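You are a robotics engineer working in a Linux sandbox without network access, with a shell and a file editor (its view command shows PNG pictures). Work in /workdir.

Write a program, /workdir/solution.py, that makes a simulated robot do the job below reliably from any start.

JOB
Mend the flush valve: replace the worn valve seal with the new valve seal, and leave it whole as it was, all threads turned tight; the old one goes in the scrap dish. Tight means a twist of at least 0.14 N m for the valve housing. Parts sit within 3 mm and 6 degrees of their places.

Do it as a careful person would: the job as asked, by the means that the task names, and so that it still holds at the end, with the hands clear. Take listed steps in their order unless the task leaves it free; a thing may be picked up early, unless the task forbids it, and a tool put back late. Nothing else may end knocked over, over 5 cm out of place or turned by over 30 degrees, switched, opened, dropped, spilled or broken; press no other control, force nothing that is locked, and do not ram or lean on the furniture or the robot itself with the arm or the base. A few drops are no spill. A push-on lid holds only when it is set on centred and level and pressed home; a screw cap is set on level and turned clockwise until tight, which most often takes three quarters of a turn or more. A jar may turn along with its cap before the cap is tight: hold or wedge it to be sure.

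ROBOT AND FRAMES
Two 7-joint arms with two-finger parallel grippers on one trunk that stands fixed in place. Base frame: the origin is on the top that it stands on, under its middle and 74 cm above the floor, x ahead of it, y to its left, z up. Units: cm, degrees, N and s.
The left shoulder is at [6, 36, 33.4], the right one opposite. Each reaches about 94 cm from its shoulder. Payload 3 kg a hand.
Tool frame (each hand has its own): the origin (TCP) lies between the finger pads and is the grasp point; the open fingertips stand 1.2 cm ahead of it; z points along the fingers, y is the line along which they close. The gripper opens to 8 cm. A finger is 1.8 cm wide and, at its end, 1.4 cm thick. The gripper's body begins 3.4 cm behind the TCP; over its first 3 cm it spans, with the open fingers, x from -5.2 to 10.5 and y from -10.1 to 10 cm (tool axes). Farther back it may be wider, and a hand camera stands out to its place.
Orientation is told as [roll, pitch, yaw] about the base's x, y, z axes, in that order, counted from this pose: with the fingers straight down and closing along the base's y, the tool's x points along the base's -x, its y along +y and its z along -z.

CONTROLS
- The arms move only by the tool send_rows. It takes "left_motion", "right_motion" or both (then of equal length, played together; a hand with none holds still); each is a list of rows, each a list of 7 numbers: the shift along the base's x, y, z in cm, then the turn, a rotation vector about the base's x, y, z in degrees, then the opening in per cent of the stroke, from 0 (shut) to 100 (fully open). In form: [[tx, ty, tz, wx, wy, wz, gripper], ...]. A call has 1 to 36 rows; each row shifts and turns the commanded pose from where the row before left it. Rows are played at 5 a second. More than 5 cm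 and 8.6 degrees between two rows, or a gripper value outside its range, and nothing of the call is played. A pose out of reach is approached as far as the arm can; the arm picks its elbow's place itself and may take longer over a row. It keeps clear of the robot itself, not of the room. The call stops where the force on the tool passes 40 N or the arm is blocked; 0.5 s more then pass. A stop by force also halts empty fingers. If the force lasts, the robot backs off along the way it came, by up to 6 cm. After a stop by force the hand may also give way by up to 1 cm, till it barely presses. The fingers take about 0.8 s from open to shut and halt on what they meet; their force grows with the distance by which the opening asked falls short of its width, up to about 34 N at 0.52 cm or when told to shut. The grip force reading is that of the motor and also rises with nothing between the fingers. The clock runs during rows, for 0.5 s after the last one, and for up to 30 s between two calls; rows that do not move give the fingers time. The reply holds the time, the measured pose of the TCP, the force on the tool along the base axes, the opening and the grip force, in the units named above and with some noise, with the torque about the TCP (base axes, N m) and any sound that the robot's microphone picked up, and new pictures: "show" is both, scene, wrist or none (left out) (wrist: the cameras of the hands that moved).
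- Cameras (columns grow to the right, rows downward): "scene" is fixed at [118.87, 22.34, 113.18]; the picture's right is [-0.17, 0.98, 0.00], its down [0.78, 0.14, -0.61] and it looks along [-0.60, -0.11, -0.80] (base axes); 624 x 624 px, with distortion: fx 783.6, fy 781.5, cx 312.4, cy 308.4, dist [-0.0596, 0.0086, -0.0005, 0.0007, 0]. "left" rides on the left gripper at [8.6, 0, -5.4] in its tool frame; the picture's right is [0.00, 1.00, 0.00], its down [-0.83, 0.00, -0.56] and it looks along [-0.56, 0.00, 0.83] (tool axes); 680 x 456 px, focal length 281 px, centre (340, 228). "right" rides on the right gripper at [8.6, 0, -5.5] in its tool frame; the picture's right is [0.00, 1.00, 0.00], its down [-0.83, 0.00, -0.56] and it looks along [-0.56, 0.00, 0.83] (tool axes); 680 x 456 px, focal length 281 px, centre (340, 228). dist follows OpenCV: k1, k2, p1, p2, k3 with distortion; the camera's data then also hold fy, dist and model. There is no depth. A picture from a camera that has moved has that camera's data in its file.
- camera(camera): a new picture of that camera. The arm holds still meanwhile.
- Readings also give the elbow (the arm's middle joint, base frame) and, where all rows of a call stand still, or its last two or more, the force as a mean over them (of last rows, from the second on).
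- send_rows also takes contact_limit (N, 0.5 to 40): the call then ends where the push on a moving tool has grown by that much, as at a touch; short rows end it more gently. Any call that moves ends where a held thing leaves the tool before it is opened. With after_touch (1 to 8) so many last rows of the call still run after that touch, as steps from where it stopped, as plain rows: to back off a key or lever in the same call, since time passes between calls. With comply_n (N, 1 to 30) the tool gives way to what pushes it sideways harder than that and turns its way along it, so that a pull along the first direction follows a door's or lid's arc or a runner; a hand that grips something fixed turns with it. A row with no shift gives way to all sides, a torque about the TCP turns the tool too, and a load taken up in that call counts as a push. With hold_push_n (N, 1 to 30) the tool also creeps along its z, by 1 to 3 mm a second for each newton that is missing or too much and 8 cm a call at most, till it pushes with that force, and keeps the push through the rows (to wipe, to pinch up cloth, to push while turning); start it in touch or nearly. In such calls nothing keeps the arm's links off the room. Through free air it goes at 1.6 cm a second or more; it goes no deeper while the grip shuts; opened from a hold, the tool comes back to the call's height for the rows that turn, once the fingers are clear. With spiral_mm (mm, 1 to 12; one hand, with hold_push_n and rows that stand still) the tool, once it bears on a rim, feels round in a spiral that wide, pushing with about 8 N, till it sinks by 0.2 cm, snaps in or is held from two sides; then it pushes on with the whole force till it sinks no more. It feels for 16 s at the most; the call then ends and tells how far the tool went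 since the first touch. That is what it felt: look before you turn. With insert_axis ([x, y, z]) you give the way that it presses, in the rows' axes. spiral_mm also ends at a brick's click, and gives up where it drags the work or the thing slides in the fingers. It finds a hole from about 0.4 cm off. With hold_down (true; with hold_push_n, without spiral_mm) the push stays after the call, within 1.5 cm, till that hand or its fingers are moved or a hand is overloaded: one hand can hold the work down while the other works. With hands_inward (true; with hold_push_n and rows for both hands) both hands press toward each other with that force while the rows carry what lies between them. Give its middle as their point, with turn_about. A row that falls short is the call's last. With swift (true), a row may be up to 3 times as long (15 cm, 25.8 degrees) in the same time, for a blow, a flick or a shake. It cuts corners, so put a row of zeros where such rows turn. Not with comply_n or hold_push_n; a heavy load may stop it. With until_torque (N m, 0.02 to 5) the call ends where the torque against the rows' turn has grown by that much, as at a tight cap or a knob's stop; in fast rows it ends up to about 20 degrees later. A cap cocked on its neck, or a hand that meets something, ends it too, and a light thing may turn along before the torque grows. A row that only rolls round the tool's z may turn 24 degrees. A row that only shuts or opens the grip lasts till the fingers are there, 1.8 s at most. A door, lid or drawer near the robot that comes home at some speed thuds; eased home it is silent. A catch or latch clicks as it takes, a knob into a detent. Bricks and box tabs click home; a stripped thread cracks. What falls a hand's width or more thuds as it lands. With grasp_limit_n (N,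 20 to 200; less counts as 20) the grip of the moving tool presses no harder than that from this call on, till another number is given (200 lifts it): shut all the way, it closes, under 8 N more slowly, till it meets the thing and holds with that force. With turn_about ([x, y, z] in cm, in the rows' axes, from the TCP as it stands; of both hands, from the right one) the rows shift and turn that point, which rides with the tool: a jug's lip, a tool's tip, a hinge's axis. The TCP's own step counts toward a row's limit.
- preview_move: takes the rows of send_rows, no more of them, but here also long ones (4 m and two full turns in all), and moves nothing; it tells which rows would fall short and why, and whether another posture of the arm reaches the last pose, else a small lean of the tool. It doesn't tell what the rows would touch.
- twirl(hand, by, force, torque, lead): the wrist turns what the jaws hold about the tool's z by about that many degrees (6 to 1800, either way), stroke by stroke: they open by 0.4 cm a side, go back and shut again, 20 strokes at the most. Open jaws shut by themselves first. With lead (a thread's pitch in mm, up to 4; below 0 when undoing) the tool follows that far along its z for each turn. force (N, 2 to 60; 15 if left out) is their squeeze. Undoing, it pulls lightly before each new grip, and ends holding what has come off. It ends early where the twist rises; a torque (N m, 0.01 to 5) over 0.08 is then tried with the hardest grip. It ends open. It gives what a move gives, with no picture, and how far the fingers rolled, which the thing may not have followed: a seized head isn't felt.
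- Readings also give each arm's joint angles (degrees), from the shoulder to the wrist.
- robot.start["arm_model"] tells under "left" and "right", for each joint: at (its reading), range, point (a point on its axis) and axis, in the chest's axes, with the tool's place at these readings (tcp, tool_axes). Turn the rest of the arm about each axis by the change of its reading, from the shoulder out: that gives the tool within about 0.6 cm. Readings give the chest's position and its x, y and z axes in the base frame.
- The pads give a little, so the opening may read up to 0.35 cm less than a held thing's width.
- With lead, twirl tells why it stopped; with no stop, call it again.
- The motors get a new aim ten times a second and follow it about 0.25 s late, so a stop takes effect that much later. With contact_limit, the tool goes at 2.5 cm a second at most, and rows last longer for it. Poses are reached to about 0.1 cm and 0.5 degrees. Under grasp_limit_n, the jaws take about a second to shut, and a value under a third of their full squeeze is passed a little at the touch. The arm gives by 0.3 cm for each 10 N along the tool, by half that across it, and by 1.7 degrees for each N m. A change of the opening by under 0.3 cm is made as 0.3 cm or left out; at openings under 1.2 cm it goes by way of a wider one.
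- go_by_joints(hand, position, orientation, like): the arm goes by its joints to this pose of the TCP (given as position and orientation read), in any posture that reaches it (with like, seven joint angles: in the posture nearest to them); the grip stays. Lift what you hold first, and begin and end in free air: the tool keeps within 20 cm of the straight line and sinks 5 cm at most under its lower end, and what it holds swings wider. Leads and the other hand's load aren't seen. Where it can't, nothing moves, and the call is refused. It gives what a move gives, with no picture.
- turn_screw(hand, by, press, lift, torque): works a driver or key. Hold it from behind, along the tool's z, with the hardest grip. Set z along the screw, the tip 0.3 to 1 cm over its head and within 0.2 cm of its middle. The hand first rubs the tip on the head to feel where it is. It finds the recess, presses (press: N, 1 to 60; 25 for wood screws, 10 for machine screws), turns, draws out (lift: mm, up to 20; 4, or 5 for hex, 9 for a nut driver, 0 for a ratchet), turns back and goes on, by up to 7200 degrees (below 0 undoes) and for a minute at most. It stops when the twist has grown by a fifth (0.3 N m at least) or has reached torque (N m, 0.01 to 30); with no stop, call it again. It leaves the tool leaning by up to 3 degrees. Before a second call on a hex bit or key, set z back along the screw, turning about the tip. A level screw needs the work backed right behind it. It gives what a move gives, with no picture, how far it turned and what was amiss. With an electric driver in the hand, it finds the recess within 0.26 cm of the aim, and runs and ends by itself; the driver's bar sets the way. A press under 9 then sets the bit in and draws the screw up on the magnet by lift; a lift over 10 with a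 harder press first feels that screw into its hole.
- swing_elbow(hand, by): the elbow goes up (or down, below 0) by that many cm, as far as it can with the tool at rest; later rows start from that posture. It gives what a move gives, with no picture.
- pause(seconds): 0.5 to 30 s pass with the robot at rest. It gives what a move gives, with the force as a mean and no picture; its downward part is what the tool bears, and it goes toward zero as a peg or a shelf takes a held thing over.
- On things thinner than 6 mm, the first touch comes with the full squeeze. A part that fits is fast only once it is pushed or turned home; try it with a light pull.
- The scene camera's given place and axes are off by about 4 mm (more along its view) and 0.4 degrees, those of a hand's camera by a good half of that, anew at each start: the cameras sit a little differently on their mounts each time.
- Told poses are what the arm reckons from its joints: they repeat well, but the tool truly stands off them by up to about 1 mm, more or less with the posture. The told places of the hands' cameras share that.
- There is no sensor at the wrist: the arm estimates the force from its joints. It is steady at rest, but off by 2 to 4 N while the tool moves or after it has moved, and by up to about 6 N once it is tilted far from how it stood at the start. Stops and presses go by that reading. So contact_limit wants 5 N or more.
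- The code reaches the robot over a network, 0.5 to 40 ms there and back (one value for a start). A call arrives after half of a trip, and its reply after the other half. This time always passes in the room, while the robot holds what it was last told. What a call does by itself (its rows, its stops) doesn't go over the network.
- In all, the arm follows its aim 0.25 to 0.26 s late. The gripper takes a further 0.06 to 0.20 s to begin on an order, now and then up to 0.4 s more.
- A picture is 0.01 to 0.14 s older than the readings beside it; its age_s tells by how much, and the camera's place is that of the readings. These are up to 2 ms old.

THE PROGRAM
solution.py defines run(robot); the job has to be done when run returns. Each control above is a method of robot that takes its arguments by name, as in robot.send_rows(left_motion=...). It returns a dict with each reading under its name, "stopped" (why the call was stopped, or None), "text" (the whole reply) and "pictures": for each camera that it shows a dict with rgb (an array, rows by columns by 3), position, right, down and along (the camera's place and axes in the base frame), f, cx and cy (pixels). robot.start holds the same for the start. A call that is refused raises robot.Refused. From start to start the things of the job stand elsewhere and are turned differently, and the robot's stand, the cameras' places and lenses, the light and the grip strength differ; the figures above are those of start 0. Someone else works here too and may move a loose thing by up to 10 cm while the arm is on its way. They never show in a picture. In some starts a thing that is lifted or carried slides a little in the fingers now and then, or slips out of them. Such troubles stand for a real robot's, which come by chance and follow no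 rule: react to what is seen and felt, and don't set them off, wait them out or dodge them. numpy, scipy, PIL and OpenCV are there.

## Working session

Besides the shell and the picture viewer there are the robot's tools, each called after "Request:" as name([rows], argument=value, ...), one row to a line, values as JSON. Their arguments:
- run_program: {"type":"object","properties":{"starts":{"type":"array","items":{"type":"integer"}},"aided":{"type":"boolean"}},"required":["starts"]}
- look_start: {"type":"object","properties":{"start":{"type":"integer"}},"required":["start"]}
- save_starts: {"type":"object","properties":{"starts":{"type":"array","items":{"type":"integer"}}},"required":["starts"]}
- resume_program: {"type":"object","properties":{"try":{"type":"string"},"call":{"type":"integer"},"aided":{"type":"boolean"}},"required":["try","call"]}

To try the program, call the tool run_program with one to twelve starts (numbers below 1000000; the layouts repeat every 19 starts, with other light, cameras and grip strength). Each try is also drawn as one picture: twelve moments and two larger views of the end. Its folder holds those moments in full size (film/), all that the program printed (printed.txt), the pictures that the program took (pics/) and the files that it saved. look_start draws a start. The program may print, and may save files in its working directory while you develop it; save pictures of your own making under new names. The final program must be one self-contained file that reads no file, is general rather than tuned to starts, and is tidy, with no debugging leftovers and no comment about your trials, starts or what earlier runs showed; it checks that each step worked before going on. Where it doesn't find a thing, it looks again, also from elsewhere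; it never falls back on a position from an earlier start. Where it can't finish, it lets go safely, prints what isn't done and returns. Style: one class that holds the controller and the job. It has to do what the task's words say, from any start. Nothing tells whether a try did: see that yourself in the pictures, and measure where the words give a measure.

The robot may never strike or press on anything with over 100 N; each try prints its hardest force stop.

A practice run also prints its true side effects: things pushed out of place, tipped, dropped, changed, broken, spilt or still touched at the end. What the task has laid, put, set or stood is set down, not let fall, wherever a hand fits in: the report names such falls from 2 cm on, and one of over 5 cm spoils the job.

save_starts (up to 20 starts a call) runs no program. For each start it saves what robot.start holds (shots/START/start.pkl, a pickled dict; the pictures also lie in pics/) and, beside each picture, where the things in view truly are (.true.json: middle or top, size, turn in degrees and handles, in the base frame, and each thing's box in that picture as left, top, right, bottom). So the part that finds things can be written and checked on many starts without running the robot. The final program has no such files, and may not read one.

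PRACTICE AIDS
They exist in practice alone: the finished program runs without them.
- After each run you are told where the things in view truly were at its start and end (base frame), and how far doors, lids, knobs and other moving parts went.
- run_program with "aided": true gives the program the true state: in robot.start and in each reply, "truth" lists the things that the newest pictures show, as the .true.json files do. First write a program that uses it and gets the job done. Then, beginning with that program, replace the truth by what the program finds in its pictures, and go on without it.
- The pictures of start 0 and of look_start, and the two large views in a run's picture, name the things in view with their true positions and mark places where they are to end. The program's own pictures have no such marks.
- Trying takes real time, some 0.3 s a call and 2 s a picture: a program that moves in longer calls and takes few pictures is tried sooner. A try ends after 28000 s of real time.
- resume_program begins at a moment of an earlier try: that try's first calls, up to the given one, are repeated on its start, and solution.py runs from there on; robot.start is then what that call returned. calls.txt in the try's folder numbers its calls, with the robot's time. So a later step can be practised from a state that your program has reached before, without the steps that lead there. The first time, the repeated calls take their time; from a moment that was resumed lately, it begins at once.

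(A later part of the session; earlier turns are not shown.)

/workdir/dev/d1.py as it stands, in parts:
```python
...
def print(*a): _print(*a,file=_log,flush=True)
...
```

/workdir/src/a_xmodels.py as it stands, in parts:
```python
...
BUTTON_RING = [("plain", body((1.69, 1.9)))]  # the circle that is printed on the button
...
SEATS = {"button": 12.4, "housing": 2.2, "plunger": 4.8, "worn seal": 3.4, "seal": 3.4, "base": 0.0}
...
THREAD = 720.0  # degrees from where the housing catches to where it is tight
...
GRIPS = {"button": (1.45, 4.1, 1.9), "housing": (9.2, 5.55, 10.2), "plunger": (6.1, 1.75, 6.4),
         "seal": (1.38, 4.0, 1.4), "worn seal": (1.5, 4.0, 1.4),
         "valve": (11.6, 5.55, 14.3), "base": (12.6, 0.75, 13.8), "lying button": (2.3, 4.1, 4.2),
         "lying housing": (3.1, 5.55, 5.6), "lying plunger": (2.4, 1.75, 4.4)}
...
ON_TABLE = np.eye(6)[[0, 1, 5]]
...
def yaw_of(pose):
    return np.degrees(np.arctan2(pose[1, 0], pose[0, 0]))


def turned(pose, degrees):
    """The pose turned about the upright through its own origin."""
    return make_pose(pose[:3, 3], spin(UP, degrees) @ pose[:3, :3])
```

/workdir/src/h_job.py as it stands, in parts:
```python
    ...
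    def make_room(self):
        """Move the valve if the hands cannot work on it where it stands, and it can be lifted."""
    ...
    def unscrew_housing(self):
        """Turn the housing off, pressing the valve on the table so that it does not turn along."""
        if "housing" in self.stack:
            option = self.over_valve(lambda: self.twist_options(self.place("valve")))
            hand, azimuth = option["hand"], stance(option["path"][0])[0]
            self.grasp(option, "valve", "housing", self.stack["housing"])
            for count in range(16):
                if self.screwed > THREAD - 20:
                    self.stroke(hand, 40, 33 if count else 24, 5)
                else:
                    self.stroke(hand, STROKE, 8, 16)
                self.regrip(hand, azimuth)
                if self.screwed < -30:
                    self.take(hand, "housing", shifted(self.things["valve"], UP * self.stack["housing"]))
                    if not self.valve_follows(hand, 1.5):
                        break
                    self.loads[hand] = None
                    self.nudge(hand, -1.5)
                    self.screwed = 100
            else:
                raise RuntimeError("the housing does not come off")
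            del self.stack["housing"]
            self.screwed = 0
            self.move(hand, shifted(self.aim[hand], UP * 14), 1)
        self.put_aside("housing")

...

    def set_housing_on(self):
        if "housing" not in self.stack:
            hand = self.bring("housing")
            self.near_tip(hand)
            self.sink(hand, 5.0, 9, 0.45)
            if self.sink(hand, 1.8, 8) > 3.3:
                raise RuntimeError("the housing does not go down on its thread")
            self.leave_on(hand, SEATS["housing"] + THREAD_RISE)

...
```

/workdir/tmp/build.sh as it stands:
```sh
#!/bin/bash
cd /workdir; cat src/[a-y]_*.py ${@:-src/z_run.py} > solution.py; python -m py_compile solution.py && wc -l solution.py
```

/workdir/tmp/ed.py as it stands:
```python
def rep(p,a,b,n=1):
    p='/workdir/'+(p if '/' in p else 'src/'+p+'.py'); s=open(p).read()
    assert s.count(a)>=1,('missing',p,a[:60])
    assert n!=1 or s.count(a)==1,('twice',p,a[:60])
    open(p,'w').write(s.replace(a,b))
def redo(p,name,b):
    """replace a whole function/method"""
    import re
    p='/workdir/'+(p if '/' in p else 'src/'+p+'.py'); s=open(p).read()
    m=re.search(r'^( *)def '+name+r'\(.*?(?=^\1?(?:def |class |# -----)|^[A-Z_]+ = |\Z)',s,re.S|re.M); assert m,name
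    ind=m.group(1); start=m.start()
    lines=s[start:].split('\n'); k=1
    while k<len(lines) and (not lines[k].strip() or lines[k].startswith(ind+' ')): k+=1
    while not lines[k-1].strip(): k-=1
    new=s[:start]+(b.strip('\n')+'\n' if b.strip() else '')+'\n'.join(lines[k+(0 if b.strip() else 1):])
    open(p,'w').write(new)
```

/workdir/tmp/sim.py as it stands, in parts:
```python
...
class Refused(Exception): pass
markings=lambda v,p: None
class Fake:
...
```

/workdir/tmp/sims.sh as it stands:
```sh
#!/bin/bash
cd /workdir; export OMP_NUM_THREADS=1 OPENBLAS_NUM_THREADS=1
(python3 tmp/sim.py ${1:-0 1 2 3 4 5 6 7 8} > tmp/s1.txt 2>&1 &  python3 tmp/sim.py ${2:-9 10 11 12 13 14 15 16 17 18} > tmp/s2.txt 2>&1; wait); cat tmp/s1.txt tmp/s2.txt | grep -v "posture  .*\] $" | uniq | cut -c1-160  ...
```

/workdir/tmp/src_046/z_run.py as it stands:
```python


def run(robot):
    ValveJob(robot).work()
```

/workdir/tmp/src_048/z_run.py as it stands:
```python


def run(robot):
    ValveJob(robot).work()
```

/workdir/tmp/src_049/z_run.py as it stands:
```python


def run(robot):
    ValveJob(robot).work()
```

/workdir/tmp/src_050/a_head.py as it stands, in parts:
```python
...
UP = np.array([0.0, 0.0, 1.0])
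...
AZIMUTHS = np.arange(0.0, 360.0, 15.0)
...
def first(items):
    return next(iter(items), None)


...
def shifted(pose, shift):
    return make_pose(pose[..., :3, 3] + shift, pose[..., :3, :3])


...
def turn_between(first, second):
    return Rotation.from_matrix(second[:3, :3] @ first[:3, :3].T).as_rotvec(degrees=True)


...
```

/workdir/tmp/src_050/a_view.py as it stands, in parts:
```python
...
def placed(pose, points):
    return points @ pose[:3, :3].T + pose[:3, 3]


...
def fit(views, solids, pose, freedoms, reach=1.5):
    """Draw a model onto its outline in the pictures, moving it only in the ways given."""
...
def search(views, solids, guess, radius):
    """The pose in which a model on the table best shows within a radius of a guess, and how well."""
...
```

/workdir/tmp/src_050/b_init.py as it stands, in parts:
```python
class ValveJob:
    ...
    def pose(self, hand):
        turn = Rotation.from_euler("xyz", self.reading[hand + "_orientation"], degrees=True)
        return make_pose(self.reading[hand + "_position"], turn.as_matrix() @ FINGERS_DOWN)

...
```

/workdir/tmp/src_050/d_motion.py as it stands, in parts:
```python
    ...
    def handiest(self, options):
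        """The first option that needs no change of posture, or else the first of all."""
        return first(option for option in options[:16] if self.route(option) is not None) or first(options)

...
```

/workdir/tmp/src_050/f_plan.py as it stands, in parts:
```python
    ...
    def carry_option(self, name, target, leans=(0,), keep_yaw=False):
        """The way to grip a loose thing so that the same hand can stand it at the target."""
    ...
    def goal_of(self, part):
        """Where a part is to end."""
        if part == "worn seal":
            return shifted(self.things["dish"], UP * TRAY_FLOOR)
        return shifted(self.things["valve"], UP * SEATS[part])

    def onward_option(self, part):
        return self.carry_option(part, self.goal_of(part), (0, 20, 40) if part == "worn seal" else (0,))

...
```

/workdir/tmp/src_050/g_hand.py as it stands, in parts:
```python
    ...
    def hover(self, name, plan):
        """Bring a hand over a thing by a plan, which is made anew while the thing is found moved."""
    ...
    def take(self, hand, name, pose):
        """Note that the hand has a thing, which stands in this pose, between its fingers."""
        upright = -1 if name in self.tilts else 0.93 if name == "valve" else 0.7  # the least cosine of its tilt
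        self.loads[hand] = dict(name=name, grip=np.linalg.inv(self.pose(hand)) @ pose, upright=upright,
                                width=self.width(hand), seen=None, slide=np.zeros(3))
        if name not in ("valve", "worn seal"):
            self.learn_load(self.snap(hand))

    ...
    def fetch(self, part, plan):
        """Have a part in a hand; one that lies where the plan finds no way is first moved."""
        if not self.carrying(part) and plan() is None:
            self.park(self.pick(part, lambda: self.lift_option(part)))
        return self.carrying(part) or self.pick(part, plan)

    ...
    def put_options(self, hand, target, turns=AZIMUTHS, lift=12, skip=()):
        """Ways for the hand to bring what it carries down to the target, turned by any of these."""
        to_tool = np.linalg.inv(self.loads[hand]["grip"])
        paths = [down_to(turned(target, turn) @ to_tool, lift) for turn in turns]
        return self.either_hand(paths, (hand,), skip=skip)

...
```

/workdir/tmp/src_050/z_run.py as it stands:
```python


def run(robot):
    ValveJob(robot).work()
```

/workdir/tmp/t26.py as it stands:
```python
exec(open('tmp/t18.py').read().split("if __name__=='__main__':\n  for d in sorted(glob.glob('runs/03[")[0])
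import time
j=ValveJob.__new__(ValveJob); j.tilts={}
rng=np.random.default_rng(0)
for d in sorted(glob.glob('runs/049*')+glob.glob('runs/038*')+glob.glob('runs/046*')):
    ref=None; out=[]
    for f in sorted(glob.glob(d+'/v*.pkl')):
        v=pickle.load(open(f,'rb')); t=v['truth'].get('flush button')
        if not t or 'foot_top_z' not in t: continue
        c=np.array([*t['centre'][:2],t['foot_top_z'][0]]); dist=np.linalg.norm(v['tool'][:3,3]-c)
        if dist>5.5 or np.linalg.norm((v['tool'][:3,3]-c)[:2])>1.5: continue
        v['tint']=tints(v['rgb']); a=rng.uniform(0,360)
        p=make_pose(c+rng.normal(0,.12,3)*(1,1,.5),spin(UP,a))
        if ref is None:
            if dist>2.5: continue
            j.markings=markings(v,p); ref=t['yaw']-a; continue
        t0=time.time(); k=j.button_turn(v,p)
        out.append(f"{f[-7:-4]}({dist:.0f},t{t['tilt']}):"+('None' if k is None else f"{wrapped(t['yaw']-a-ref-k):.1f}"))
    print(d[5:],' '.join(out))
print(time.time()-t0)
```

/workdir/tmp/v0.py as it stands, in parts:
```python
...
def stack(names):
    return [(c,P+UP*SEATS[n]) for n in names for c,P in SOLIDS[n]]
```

View /workdir/tmp/o.png

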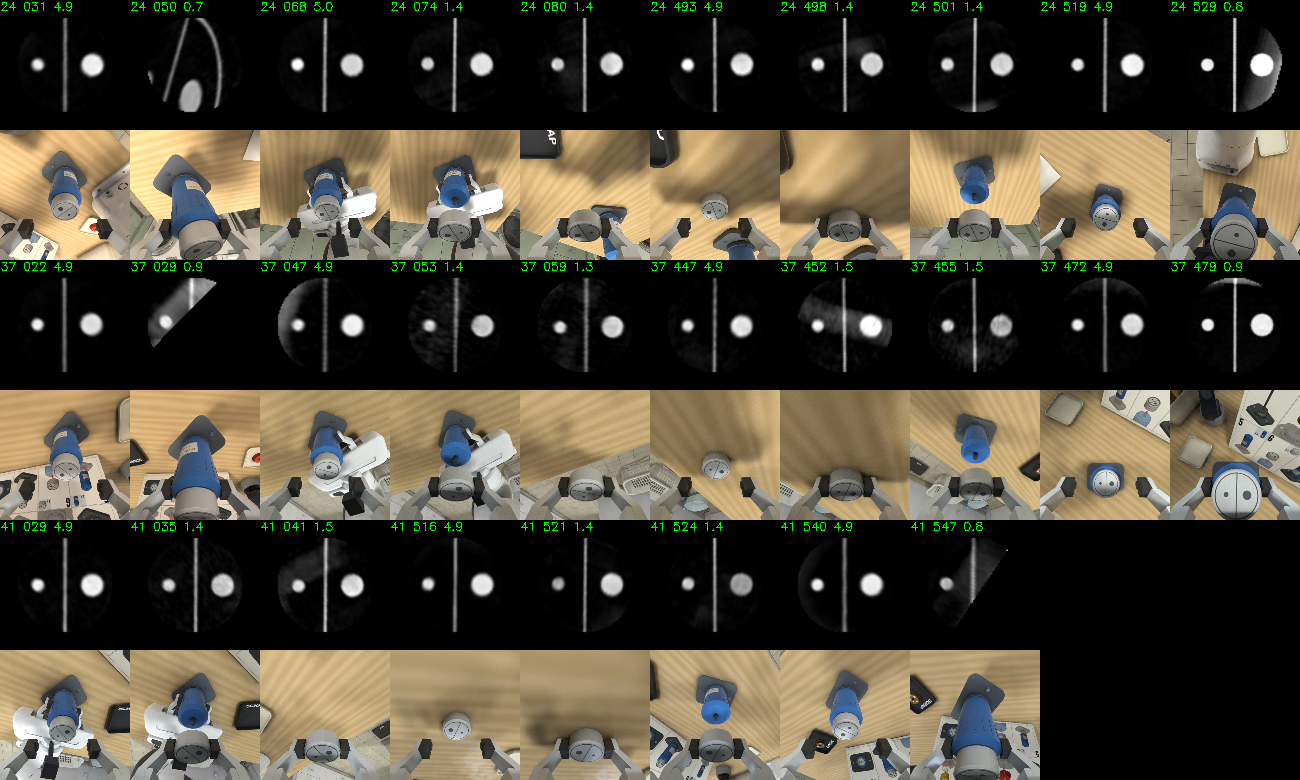

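Request:
run_program(starts=[79], aided=true)

```text
start 79: the program ran to its end; ended at 1098 s after 732 calls; force stops 0; side effects: none; picture: runs/051_start79/film.png
truly, at the start (base frame, cm): valve base middle [43.0, 8.7, 6.9], turned 98.0 degrees; new valve seal middle [17.7, -12.9, 1.1], turned 45.0 degrees; valve housing middle [43.0, 8.7, 7.3], turned 98.0 degrees; flush button middle [43.0, 8.7, 13.4], turned 98.0 degrees; scrap dish top [58.3, 24.4, 0.4], turned -110.0 degrees; scrap dish middle [58.3, 24.4, 1.1], turned 70.0 degrees; valve leaflet middle [24.6, 24.5, 13.3], turned 31.0 degrees; spares tray middle [17.7, -12.9, 0.6], turned 45.0 degrees
truly, at the end (base frame, cm): valve base middle [42.7, 8.7, 6.9], turned 98.0 degrees; valve housing middle [42.7, 8.7, 7.3], turned -39.0 degrees; flush button middle [42.7, 8.7, 13.4], turned 98.0 degrees; worn valve seal middle [58.8, 23.6, 1.1], turned -172.0 degrees; scrap dish top [58.2, 24.7, 0.4], turned -110.0 degrees
```

```bash
cd /workdir; grep -n "STEP\|STAGED\|Setback\|FAILED\|REFUSED\|thud\|END\|check#.*button" runs/051_start79/log.txt | cut -c1-210
```

```text
1:STEP 0 look over the table call 0 t 0.0
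16:STEP 1 pull the button off call 26 t 35.7
35:STAGED SLIP 1
39:Setback: the left hand has lost the button
65:  check#80 button [42.87  8.72 17.01] up [ 0. -0.] err [-0.13  0.02 -0.09] yaw 98 98.0 tilt 0
71:  check#87 button [ 38.94 -10.43  11.96] up [0.   0.01] err [-0.16  0.07 -0.04] yaw 30 30.0 tilt 1
78:STEP 2 unscrew the housing call 93 t 155.1
176:STAGED SLIP 2
180:Setback: the right hand has lost the housing
229:STEP 3 lift the plunger off call 236 t 351.5
241:STAGED SLIP 3
245:Setback: the right hand has lost the plunger
266:STEP 4 pull the worn seal off call 274 t 400.6
318:STEP 5 lay the worn seal in the scrap dish call 324 t 493.9
347:STEP 6 put the new seal on call 347 t 523.9
425:STEP 7 push the seal home with the plunger call 426 t 637.4
445:STAGED SLIP 7
449:Setback: the right hand has lost the plunger
504:STEP 8 set the housing on call 507 t 751.8
523:STAGED SLIP 8
527:Setback: the right hand has lost the housing
529:STEP 9 turn the housing tight call 531 t 782.8
626:STEP 10 press the button on call 619 t 911.7
639:  check#634 button [43.07  8.78 18.  ] up [ 0.   -0.01] err [-0.03  0.08 -0.  ] yaw -86 -86.0 tilt 0
645:STAGED SLIP 10
649:Setback: the right hand has lost the button
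671:  check#666 button [42.97  8.87 17.09] up [ 0. -0.] err [-0.03  0.07 -0.21] yaw -89 -89.0 tilt 0
677:  check#673 button [58.5  -3.03 11.91] up [0.01 0.  ] err [-0.    0.07 -0.19] yaw -120 -121.0 tilt 0
697:  check#696 button [42.83  8.86 18.03] up [0. 0.] err [0.03 0.06 0.03] yaw -86 -87.0 tilt 0
709:STEP 11 stand the valve back in its place call 707 t 1053.0
728:STEP 12 take the hands clear call 727 t 1090.8
730:END ('valve', array([42.7,  8.7,  0. ]), 98.0, 0) ('seal', array([42.7,  8.7,  3.4]), 83.0, 0) ('worn seal', array([58.8, 23.6,  0.4]), -172.0, 0) ('plunger', array([43. ,  8.9,  4.8]), 6.0, 0) ('housing', 
```

```bash
cd /workdir; for f in runs/051*/log.txt runs/049*/log.txt runs/038*/log.txt; do python3 - $f <<'E'
import sys,re
t=open(sys.argv[1]).read()
m=re.search(r'STEP 8 .*?STEP 10',t,re.S)
if m:
    s=m.group(0)
    c=re.findall(r'check#\d+ housing.* yaw (\S+) (\S+) tilt',s); v=re.findall(r'spot#\d+ valve.* yaw (\S+) tilt',s)
    st=re.findall(r'stroke (\S+) \S+ along (\S+) screwed (\S+) housing \(array\(\[.*?(\S+)\s*\]\), (\S+),',s)
    w=lambda d:(d+180)%360-180
    if c and st: print(sys.argv[1][5:-8],'set on rel',w(float(c[-1][1])-float(v[0])),'believed',w(float(c[-1][0])-float(v[0])),'final rel',w(float(st[-1][4])-float(v[-1])),'diff',w(float(st[-1][4])-float(v[-1])-float(c[-1][1])+float(v[0])),'screwed',st[-1][2])
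E
done; sed -n '/STEP 2/,/STEP 3/p' runs/051_start79/log.txt | grep "stroke\|learn\|check" | cut -c1-150; sed -n '/STEP 9/,/STEP 10/p' runs/051_start79/log.txt | grep "stroke\|spot" | cut -c1-150
```

```text
051_start79 set on rel -134.0 believed 45.0 final rel -137.0 diff -3.0 screwed 724
049_start62 set on rel 48.0 believed 151.0 final rel 46.0 diff -2.0 screwed 724
049_start65 set on rel 30.0 believed -45.0 final rel 29.0 diff -1.0 screwed 722
049_start75 set on rel 39.0 believed -45.0 final rel 38.0 diff -1.0 screwed 725
038_start24 set on rel 115.0 believed -150.0 final rel 114.0 diff -1.0 screwed 720
038_start37 set on rel 82.0 believed 0.0 final rel 82.0 diff 0.0 screwed 722
038_start38 set on rel 36.0 believed -44.0 final rel 20.0 diff -16.0 screwed 738
038_start39 set on rel 99.0 believed 15.0 final rel 99.0 diff 0.0 screwed 728
038_start41 set on rel 49.0 believed -31.0 final rel 53.0 diff 4.0 screwed 729
038_start44 set on rel -64.0 believed -151.0 final rel -64.0 diff 0.0 screwed 724
038_start45 set on rel 82.0 believed 0.0 final rel 80.0 diff -2.0 screwed 722
038_start48 set on rel 75.0 believed -15.0 final rel 75.0 diff 0.0 screwed 729
038_start54 set on rel 52.0 believed -30.0 final rel 48.0 diff -4.0 screwed 721
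038_start55 set on rel 85.0 believed 1.0 final rel 84.0 diff -1.0 screwed 721
  stroke 40 24 along 1.3 screwed 681 housing (array([43. ,  8.6,  2.2]), 138.0, 0)
  stroke 96.0 8 along 1.0 screwed 586 housing (array([43.1,  8.8,  2.3]), -126.0, 0)
  stroke 96.0 8 along -0.1 screwed 490 housing (array([43. ,  8.7,  2.4]), -30.0, 0)
  stroke 96.0 8 along 0.6 screwed 395 housing (array([43. ,  8.8,  2.5]), 66.0, 0)
  stroke 96.0 8 along 0.2 screwed 299 housing (array([43. ,  8.7,  2.6]), 162.0, 0)
  stroke 96.0 8 along 0.4 screwed 203 housing (array([43.1,  8.8,  2.6]), -102.0, 0)
  stroke 96.0 8 along 0.5 screwed 108 housing (array([43. ,  8.8,  2.7]), -6.0, 0)
  stroke 96.0 8 along 0.3 screwed 12 housing (array([43. ,  8.8,  2.8]), 90.0, 0)
  stroke 96.0 8 along 0.2 screwed -84 housing (array([43. ,  8.8,  2.8]), -174.0, 0)
  learn#181 housing [42.98  8.93  2.8 ] up [-0.  0.] err [0.08 0.13 0.  ] yaw 103 -174.0 tilt 0
  stroke 96.0 8 along 93.9 screwed -2 housing (array([43.1,  8.8,  2.8]), -78.0, 0)
  stroke 96.0 8 along 96.6 screwed -2 housing (array([43. ,  8.8,  2.8]), 19.0, 0)
  stroke 96.0 8 along 0.1 screwed -97 housing (array([43. ,  8.8,  2.8]), 115.0, 0)
  learn#224 housing [42.99  8.89  2.8 ] up [-0. -0.] err [-0.01 -0.01  0.  ] yaw -67 115.0 tilt 0
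  check#230 housing [54.12 -7.38 11.94] up [-0. -0.] err [ 0.02  0.12 -0.06] yaw -60 121.0 tilt 0
  spot#534 valve 2 [42.97  8.77  0.  ] -68.1 err [-0.03  0.07  0.  ] yaw -68.0 tilt 0
  spot#537 valve 2 [42.98  8.8   0.  ] -68.0 err [-0.02  0.1   0.  ] yaw -68.0 tilt 0
  spot#550 valve 2 [42.98  8.87  0.  ] -68.1 err [-0.02  0.07  0.  ] yaw -68.0 tilt 0
  stroke -96.0 22 along -0.1 screwed 96 housing (array([43. ,  8.8,  2.7]), 62.0, 0)
  spot#559 valve 2 [42.93  8.78  0.  ] -68.6 err [-0.07  0.08  0.  ] yaw -69.0 tilt 0
  stroke -96.0 22 along -0.5 screwed 191 housing (array([43. ,  8.7,  2.7]), -34.0, 0)
  spot#567 valve 2 [42.93  8.83  0.  ] -69.4 err [-0.07  0.03  0.  ] yaw -70.0 tilt 0
  stroke -96.0 22 along -0.8 screwed 287 housing (array([43. ,  8.8,  2.6]), -131.0, 0)
  spot#575 valve 2 [42.95  8.82  0.  ] -69.2 err [-0.05  0.02  0.  ] yaw -69.0 tilt 0
  stroke -96.0 22 along 0.2 screwed 383 housing (array([43. ,  8.8,  2.5]), 134.0, 0)
  spot#585 valve 2 [42.91  8.83  0.  ] -69.4 err [0.01 0.03 0.  ] yaw -70.0 tilt 0
  stroke -96.0 22 along -0.2 screwed 479 housing (array([42.9,  8.8,  2.4]), 38.0, 0)
  spot#593 valve 2 [42.9  8.8  0. ] -69.3 err [ 0. -0.  0.] yaw -70.0 tilt 0
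  stroke -96.0 22 along 0.1 screwed 575 housing (array([42.9,  8.8,  2.3]), -57.0, 0)
  spot#601 valve 2 [42.93  8.88  0.  ] -70.1 err [-0.07 -0.02  0.  ] yaw -70.0 tilt 0
  stroke -96.0 22 along -0.8 screwed 670 housing (array([43. ,  8.9,  2.3]), -153.0, 0)
  spot#609 valve 2 [42.88  8.77  0.  ] -70.8 err [-0.12 -0.03  0.  ] yaw -71.0 tilt 0
  stroke -40.083831303084594 22 along -0.7 screwed 709 housing (array([43. ,  8.8,  2.2]), 166.0, 0)
  spot#618 valve 2 [42.87  8.73  0.  ] -86.4 err [-0.13 -0.07  0.  ] yaw -87.0 tilt 0
  stroke -30.0 22 along -15.6 screwed 724 housing (array([43. ,  8.8,  2.2]), 136.0, 0)
```

```bash
cd /workdir; grep -n "bring(" tmp/src_03*/h_job.py tmp/src_04[56]/h_job.py runs/02*/solution.py | sed 's/^[^:]*:[0-9]*: *//' | sort | uniq -c; sed -n '/STEP 8/,/STEP 10/p' runs/038_start38/log.txt | grep "stroke\|check\|learn" | cut -c1-150;  sed -n '/STEP 8/,/STEP 10/p' runs/038_start41/log.txt | grep "stroke\|check\|learn" | cut -c1-150; grep -n "housing" runs/033_start*/log.txt runs/032*/log.txt | grep "check" | cut -c1-160 | head -40
```

```text
     13 def bring(self, part, turn=None):
     13 hand = self.bring("button", 0)
     13 hand = self.bring("housing")
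     13 hand = self.bring("plunger")
     11 hand = self.bring("seal")
      2 self.start_seal(self.bring("seal"))
  learn#326 housing [54.03 -1.62 -0.  ] up [0. 0.] err [-0.07  0.28 -0.  ] yaw 30 111.0 tilt 0
  check#329 housing [41.14  8.69 17.85] up [-0.  0.] err [-0.06  0.29 -0.05] yaw 22 102.0 tilt 0
  stroke -96.0 22 along -0.4 screwed 96 housing (array([41.3,  8.6,  2.7]), 5.0, 0)
  stroke -96.0 22 along 0.5 screwed 192 housing (array([41.3,  8.6,  2.7]), -90.0, 0)
  stroke -96.0 22 along 0.3 screwed 288 housing (array([41.3,  8.6,  2.6]), 174.0, 0)
  stroke -96.0 22 along -0.1 screwed 384 housing (array([41.3,  8.7,  2.5]), 78.0, 0)
  stroke -96.0 22 along -0.1 screwed 480 housing (array([41.3,  8.6,  2.4]), -18.0, 0)
  stroke -96.0 22 along -0.2 screwed 576 housing (array([41.3,  8.7,  2.3]), -114.0, 0)
  stroke -96.0 22 along 0.0 screwed 672 housing (array([41.3,  8.6,  2.3]), 150.0, 0)
  stroke -37.92693146295551 22 along -0.1 screwed 710 housing (array([41.3,  8.5,  2.2]), 113.0, 0)
  stroke -30.0 22 along -3.5 screwed 736 housing (array([41.2,  8.7,  2.2]), 83.0, 0)
  stroke -30.0 22 along -28.9 screwed 738 housing (array([41.3,  8.6,  2.2]), 54.0, 0)
  learn#413 housing [31.61  2.92  0.  ] up [0. 0.] err [-0.09  0.02  0.  ] yaw 90 169.0 tilt 0
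  check#416 housing [52.54  1.82 18.04] up [-0.   -0.01] err [-0.06  0.02  0.04] yaw 50 130.0 tilt 0
  stroke -96.0 22 along 0.0 screwed 96 housing (array([52.7,  1.9,  2.7]), 42.0, 0)
  stroke -96.0 22 along 0.8 screwed 193 housing (array([52.6,  1.8,  2.7]), -53.0, 0)
  stroke -96.0 22 along 0.2 screwed 289 housing (array([52.7,  1.8,  2.6]), -148.0, 0)
  stroke -96.0 22 along 0.1 screwed 385 housing (array([52.6,  1.8,  2.5]), 115.0, 0)
  stroke -96.0 22 along -0.3 screwed 481 housing (array([52.6,  1.8,  2.4]), 18.0, 0)
  stroke -96.0 22 along 0.2 screwed 577 housing (array([52.6,  1.7,  2.3]), -75.0, 0)
  stroke -96.0 22 along 0.2 screwed 673 housing (array([52.7,  1.8,  2.3]), -170.0, 0)
  stroke -36.773583180255855 22 along 0.4 screwed 710 housing (array([52.6,  1.7,  2.2]), 154.0, 0)
  stroke -30.0 22 along -11.0 screwed 729 housing (array([52.6,  1.8,  2.2]), 124.0, 0)
runs/033_start21/log.txt:170:  check#160 housing [47.94 34.34 11.83] up [0.01 0.  ] err [-0.16  0.04  0.23] yaw -150 112.0 tilt 3
runs/033_start21/log.txt:354:  check#333 housing [ 31.88 -31.59  17.99] up [-0.01  0.  ] err [ 0.18  0.01 -0.01] yaw 52 -46.0 tilt 0
runs/033_start22/log.txt:144:  check#136 housing [ 46.52 -14.85  11.93] up [ 0. -0.] err [ 0.02  0.05 -0.07] yaw 60 143.0 tilt 0
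runs/033_start22/log.txt:353:  check#318 housing [43.12  8.08 17.97] up [-0.01 -0.01] err [ 0.02  0.08 -0.03] yaw 65 148.0 tilt 0
runs/033_start24/log.txt:197:  check#181 housing [ 64.55 -44.84  11.96] up [0. 0.] err [-0.05  0.06 -0.04] yaw 0 -99.0 tilt 0
runs/033_start27/log.txt:156:  check#146 housing [29.92  0.19 11.92] up [-0. -0.] err [ 0.02  0.09 -0.08] yaw 90 171.0 tilt 1
runs/033_start27/log.txt:449:  check#421 housing [53.86  9.75 17.99] up [-0. -0.] err [ 0.06  0.05 -0.01] yaw 93 173.0 tilt 0
runs/033_start28/log.txt:164:  check#156 housing [66.08 12.06 11.98] up [-0.    0.01] err [-0.02  0.06 -0.02] yaw 0 79.0 tilt 1
runs/033_start28/log.txt:427:  check#403 housing [48.12  4.77 18.05] up [-0. -0.] err [ 0.02 -0.03  0.05] yaw -45 35.0 tilt 0
runs/033_start30/log.txt:145:  check#137 housing [ 63.26 -44.81  11.83] up [-0. -0.] err [ 0.16  0.19 -0.17] yaw 60 142.0 tilt 0
runs/033_start31/log.txt:165:  check#157 housing [57.04 -6.12 11.97] up [0. 0.] err [ 0.04  0.08 -0.03] yaw 0 84.0 tilt 0
runs/033_start31/log.txt:362:  check#343 housing [42.18 -0.01 17.96] up [-0.  0.] err [-0.02  0.19 -0.04] yaw -2 82.0 tilt 0
runs/033_start37/log.txt:165:  check#157 housing [ 31.61 -15.14  11.97] up [-0. -0.] err [ 0.01  0.06 -0.03] yaw 60 145.0 tilt 0
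runs/032_start1/log.txt:162:  check#154 housing [ 37.57 -21.3   11.93] up [ 0. -0.] err [ 0.07 -0.3  -0.07] yaw -60 23.0 tilt 0
runs/032_start1/log.txt:361:  check#328 housing [33.97 -1.53 18.02] up [0. 0.] err [-0.03  0.07  0.02] yaw -16 66.0 tilt 0
runs/032_start14/log.txt:146:  check#138 housing [38.96  9.14 11.86] up [-0. -0.] err [-0.24  0.34 -0.04] yaw 120 -159.0 tilt 0
runs/032_start14/log.txt:332:  check#303 housing [39.79 -5.96 17.99] up [0. 0.] err [ 0.09  0.34 -0.01] yaw 63 144.0 tilt 0
runs/032_start15/log.txt:177:  check#165 housing [ 61.43 -16.73  11.93] up [-0.  0.] err [-0.07 -0.13 -0.07] yaw 0 -98.0 tilt 0
runs/032_start15/log.txt:394:  check#359 housing [ 41.78 -23.86  18.04] up [-0.    0.01] err [-0.02 -0.26  0.04] yaw -56 -154.0 tilt 0
runs/032_start2/log.txt:178:  check#166 housing [64.64 35.92 11.88] up [ 0.   -0.01] err [ 0.04 -0.08 -0.02] yaw -150 111.0 tilt 0
runs/032_start7/log.txt:145:  check#137 housing [ 58.61 -47.78  11.93] up [ 0. -0.] err [ 0.01  0.02 -0.07] yaw 60 141.0 tilt 0
```

```bash
cd /workdir; cp -r src tmp/src_051; sed -i 's/^markings=lambda v,p: None/markings=lambda v,p: 0/' tmp/sim.py; tmp/sims.sh > tmp/simA.txt; python3 - <<'E'
import sys; sys.path.insert(0,'tmp')
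from ed import *
rep('h_job','''                    self.take(hand, "housing", shifted(self.things["valve"], UP * self.stack["housing"]))
''','''                    loose = shifted(self.things["valve"], UP * self.stack["housing"])
                    self.take(hand, "housing", turned(loose, THREAD - self.screwed))
''')
rep('h_job','''    def set_housing_on(self):
        if "housing" not in self.stack:
            hand = self.bring("housing")
''','''    def set_housing_on(self):
        """Set the housing on turned as it sat; its thread brings it round to that again."""
        if "housing" not in self.stack:
            hand = self.bring("housing", keep_yaw=True)
''')
rep('h_job','hand = self.bring("button", 0)','hand = self.bring("button", keep_yaw=True)')
redo('h_job','bring','''
    def bring(self, part, keep_yaw=False):
        """Carry a part to over the rod, if need be and can be turned as it sat; tells the hand."""
        def pick_plan():
            return keep_yaw and self.carry_option(part, self.goal_of(part), keep_yaw=True) or self.onward_option(part)

        def put_plan():
            ways = [self.put_options(hand, self.goal_of(part), turns, 18 - SEATS[part], ("valve",))
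                    for turns in (((0,), AZIMUTHS) if keep_yaw else (AZIMUTHS,))]
            return self.handiest(first(filter(None, ways)) or [])

        self.make_room()
        hand = self.fetch(part, pick_plan)
        self.hover("valve", put_plan)
        return hand
''')
E
echo done; grep -o "START [0-9]*\|done .*\|Setback.*\|FAILED.*" tmp/simA.txt | tr '\n' ' '
```

```text
done
START 0 FAILED done 30 s rows 1563 joint moves 13 START 1 done 43 s rows 1546 joint moves 4 START 2 FAILED Setback: no hand gets to work at the seal done 68 s rows 2257 joint moves 19 START 3 done 19 s rows 1578 joint moves 20 START 4 done 17 s rows 1502 joint moves 9 START 5 done 42 s rows 1907 joint moves 19 START 6 done 16 s rows 1520 joint moves 8 START 7 done 16 s rows 1463 joint moves 0 START 8 done 39 s rows 1551 joint moves 8 START 9 done 34 s rows 1703 joint moves 2 START 10 done 30 s rows 1520 joint moves 4 START 11 done 18 s rows 1481 joint moves 0 START 12 done 32 s rows 1682 joint moves 4 START 13 done 24 s rows 1521 joint moves 4 START 14 done 14 s rows 1591 joint moves 2 START 15 done 36 s rows 1964 joint moves 11 START 16 done 17 s rows 1562 joint moves 0 START 17 done 23 s rows 1503 joint moves 6 START 18 done 27 s rows 1844 joint moves 3 
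```

```bash
cd /workdir; tmp/sims.sh > tmp/simB.txt; grep -o "START [0-9]*\|done .*\|Setback.*\|FAILED.*" tmp/simB.txt | tr '\n' ' '; echo; grep -c "posture housing" tmp/simA.txt tmp/simB.txt
```

```text
START 0 FAILED done 40 s rows 1571 joint moves 13 START 1 done 56 s rows 1567 joint moves 4 START 2 FAILED Setback: no hand gets to work at the seal done 84 s rows 2254 joint moves 19 START 3 done 23 s rows 1588 joint moves 20 START 4 done 21 s rows 1426 joint moves 6 START 5 done 58 s rows 1923 joint moves 19 START 6 done 23 s rows 1526 joint moves 0 START 7 done 18 s rows 1484 joint moves 0 START 8 done 40 s rows 1549 joint moves 7 START 9 done 45 s rows 1726 joint moves 2 START 10 done 40 s rows 1527 joint moves 4 START 11 done 17 s rows 1461 joint moves 1 START 12 done 40 s rows 1685 joint moves 4 START 13 done 33 s rows 1534 joint moves 3 START 14 done 19 s rows 1605 joint moves 2 START 15 done 47 s rows 1844 joint moves 18 START 16 done 21 s rows 1565 joint moves 0 START 17 done 34 s rows 1518 joint moves 7 START 18 done 30 s rows 1836 joint moves 4 
tmp/simA.txt:4
tmp/simB.txt:4
```

```bash
cd /workdir; tmp/build.sh; awk 'length>120' solution.py; awk '{ if (length>115) n++ } END {print n}' solution.py; diff <(cat tmp/src_050/[a-z]_*.py) solution.py
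```

```text
1894 solution.py
4
369a370
> BUTTON_RING = [("plain", body((1.69, 1.9)))]  # the circle that is printed on the button
374a376
> THREAD_RISE = 0.6  # how much higher it sits before that turn
404,407c406,411
<     """The light and dark on top of a standing button, ring by ring and degree by degree."""
<     rings = UP * GRIPS["button"][2] + np.arange(0.6, 1.4, 0.1)[:, None, None] * heading(np.arange(360))
<     light = lookup(view["tint"][..., 2], project(view, placed(pose, rings)))
<     return ndimage.gaussian_filter1d(light, 3, mode="wrap") - ndimage.uniform_filter1d(light, 90, mode="wrap")
---
>     """A square picture, from straight above, of the dark print on a standing button."""
>     x, y = np.meshgrid(*[np.linspace(-2, 2, 101)] * 2)
>     face = placed(fit([view], BUTTON_RING, pose, ON_TABLE[:2], 0.5), np.stack([x, y, 0 * x + GRIPS["button"][2]], -1))
>     light = lookup(view["tint"][..., 2], project(view, face)).astype(np.float32)
>     narrow = cv2.getStructuringElement(cv2.MORPH_ELLIPSE, (25, 25))  # shadows are wider than this
>     return cv2.morphologyEx(light, cv2.MORPH_BLACKHAT, narrow) * (np.hypot(x, y) < 1.48)
985a990,997
>     def button_turn(self, view, pose):
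>         """How far its markings show the button to be turned from a pose, if they show at all."""
>         seen, agreement = markings(view, pose), []
>         for turn in range(360):
>             known = cv2.warpAffine(self.markings, cv2.getRotationMatrix2D((50, 50), -turn, 1), seen.shape)
>             agreement.append(cv2.matchTemplate(seen, known[6:-6, 6:-6], cv2.TM_CCOEFF_NORMED).max())
>         return np.argmax(agreement) if max(agreement) > 0.5 else None
> 
993,996c1005,1006
<             seen = markings(view, self.things[part])
<             agreement = [(np.roll(self.markings, turn, 1) * seen).sum() for turn in range(360)]
<             self.things[part] = turned(self.things[part], np.argmax(agreement))
<             if max(agreement) < 0.35 * (self.markings ** 2).sum():
---
>             turn = self.button_turn(view, self.things[part])
>             if turn is None:
997a1008,1009
>             else:
>                 self.things[part] = turned(self.things[part], turn)
1006a1019,1029
>     def caught_on_rod(self, hand, part):
>         """Whether a part that was lost over the valve has dropped onto it, which is then noted."""
>         seal_top = self.stack.get("seal", SEATS["seal"]) + GRIPS["seal"][2]
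>         rests = {"button": SEATS["button"], "housing": SEATS["housing"] + THREAD_RISE, "plunger": seal_top}
>         if part not in rests or np.linalg.norm((self.place(part) - self.place("valve"))[:2]) > 2:
>             return False
>         self.stack[part] = rests[part]
>         caught = self.shows(hand, part)
>         del (self.things if caught else self.stack)[part]
>         return caught
> 
1009c1032
<             return [("plain", body((1.69, 1.9)))]
---
>             return BUTTON_RING
1023c1046
<         """Follow how far a carried thing has slid in the fingers."""
---
>         """Follow how far a carried thing has slid in the fingers, and how far the button has turned."""
1028a1052,1054
>             if load["name"] == "button":
>                 turn = self.button_turn(view, view["tool"] @ load["grip"]) or 0
>                 load["grip"] = load["grip"] @ turned(np.eye(4), turn)
1447a1474,1475
>             if self.markings is None:
>                 self.markings = markings(self.snap(hand), self.goal_of("button"))
1454d1481
<             self.markings = markings(self.snap(hand), self.pose(hand) @ self.loads[hand]["grip"])
1484c1511
<         self.stack["housing"] = SEATS["housing"] + 0.6 * np.clip(1 - self.screwed / THREAD, 0, 1)
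---
>         self.stack["housing"] = SEATS["housing"] + THREAD_RISE * np.clip(1 - self.screwed / THREAD, 0, 1)
1508c1535,1536
<                     self.take(hand, "housing", shifted(self.things["valve"], UP * self.stack["housing"]))
---
>                     loose = shifted(self.things["valve"], UP * self.stack["housing"])
>                     self.take(hand, "housing", turned(loose, THREAD - self.screwed))
1516a1545
>             self.screwed = 0
1521a1551,1553
>         def seated():
>             return shifted(self.things["valve"], UP * self.stack["plunger"])
> 
1523c1555
<             option = self.over_valve(lambda: self.grip_options("plunger", self.goal_of("plunger")))
---
>             option = self.over_valve(lambda: self.grip_options("plunger", seated()))
1525,1528c1557,1560
<             self.grasp(option, "valve", "plunger", SEATS["plunger"])
<             self.take(hand, "plunger", self.goal_of("plunger"))
<             del self.stack["plunger"]
<             self.move(hand, shifted(self.aim[hand], UP * 13), 1)
---
>             self.grasp(option, "valve", "plunger", self.stack["plunger"])
>             self.take(hand, "plunger", seated())
>             rise = ROD_TIP + 4 - self.stack.pop("plunger")
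>             self.move(hand, shifted(self.aim[hand], UP * rise), 1)
1612,1616c1644,1645
<     def bring(self, part, turn=None):
<         """Carry a part to over the rod, if need be at a given turn; tells the hand."""
<         def seated():
<             return turned(self.goal_of(part), turn or 0)
< 
---
>     def bring(self, part, keep_yaw=False):
>         """Carry a part to over the rod, if need be and can be turned as it sat; tells the hand."""
1618c1647
<             return self.carry_option(part, seated(), keep_yaw=turn is not None) or self.carry_option(part, seated())
---
>             return keep_yaw and self.carry_option(part, self.goal_of(part), keep_yaw=True) or self.onward_option(part)
1621,1622c1650,1651
<             ways = [self.put_options(hand, seated(), turns, 18 - SEATS[part], ("valve",))
<                     for turns in ((AZIMUTHS,) if turn is None else ((0,), AZIMUTHS))]
---
>             ways = [self.put_options(hand, self.goal_of(part), turns, 18 - SEATS[part], ("valve",))
>                     for turns in (((0,), AZIMUTHS) if keep_yaw else (AZIMUTHS,))]
1724c1753,1754
<         if "plunger" not in self.stack:
---
>         if self.stack.get("plunger") != SEATS["plunger"]:
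>             self.lift_plunger()  # should it have dropped on the rod
1738a1769
>         """Set the housing on turned as it sat; its thread brings it round to that again."""
1740c1771
<             hand = self.bring("housing")
---
>             hand = self.bring("housing", keep_yaw=True)
1745,1746c1776
<             self.screwed = 0
<             self.leave_on(hand, SEATS["housing"] + 0.6)
---
>             self.leave_on(hand, SEATS["housing"] + THREAD_RISE)
1763,1764c1793,1798
<         """Press the button on until it snaps, or holds when it is pulled."""
<         hand = self.bring("button", 0)
---
>         """Press the button on, turned as it sat, until it snaps or holds when it is pulled."""
>         self.pull_button()  # should it have dropped on the rod
>         for _ in range(3):
>             hand = self.bring("button", keep_yaw=True)
>             if abs(yaw_of(np.linalg.inv(self.things["valve"]) @ self.pose(hand) @ self.loads[hand]["grip"])) < 2:
>                 break
1821c1855,1856
<                 self.hunt(hand, name)
---
>                 if not self.caught_on_rod(hand, name):
>                     self.hunt(hand, name)
1823c1858
<                 if name in TILTS:
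---
>                 if name in TILTS and name in self.things:
```

```bash
cd /workdir; python3 - <<'E'
import sys; sys.path.insert(0,'tmp')
from ed import *
rep('h_job','''        """Carry a part to over the rod, if need be and can be turned as it sat; tells the hand."""
        def pick_plan():
            return keep_yaw and self.carry_option(part, self.goal_of(part), keep_yaw=True) or self.onward_option(part)
''','''        """Carry a part to over the rod, if asked and if possible turned as it sat; tells the hand."""
        def pick_plan():
            return self.carry_option(part, self.goal_of(part), keep_yaw=keep_yaw) or self.onward_option(part)
''')
rep('a_xmodels','''    face = placed(fit([view], BUTTON_RING, pose, ON_TABLE[:2], 0.5), np.stack([x, y, 0 * x + GRIPS["button"][2]], -1))
''','''    centred = fit([view], BUTTON_RING, pose, ON_TABLE[:2], 0.5)
    face = placed(centred, np.stack([x, y, np.full_like(x, GRIPS["button"][2])], -1))
''')
rep('h_job','''            if abs(yaw_of(np.linalg.inv(self.things["valve"]) @ self.pose(hand) @ self.loads[hand]["grip"])) < 2:
                break
''','''            held = self.pose(hand) @ self.loads[hand]["grip"]
            if abs(turn_between(self.things["valve"], held)[2]) < 2:
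                break
''')
E
tmp/build.sh; cp -r src tmp/src_052; tmp/sims.sh "4" "14" | grep -o "START [0-9]*\|done .*\|Setback.*"; python3 tmp/t26.py | tail -4
```

```text
1896 solution.py
START 4
done 20 s rows 1426 joint moves 6
START 14
done 16 s rows 1605 joint moves 2
049_start62 082(5,t0):-0.0 088(1,t0):-0.1 089(1,t0):-0.4 091(1,t0):0.5 101(1,t0):0.1 624(5,t0):-0.1 629(2,t0):0.1 633(1,t0):-0.0 653(5,t0):0.1 665(1,t0):0.9
049_start65 048(1,t0):-0.5 050(1,t0):0.5 066(5,t0):-0.2 539(5,t0):-0.4 544(1,t0):-0.4 548(1,t0):-0.0 565(5,t0):0.2 573(1,t0):-1.1
049_start75 061(5,t0):0.7 067(1,t0):-0.3 068(1,t0):-0.4 070(1,t0):-1.5 077(1,t0):-0.5 492(5,t0):-1.1 497(1,t0):-1.3 501(1,t0):-1.4 519(5,t0):-0.0 527(1,t0):-1.2
0.23259544372558594
```

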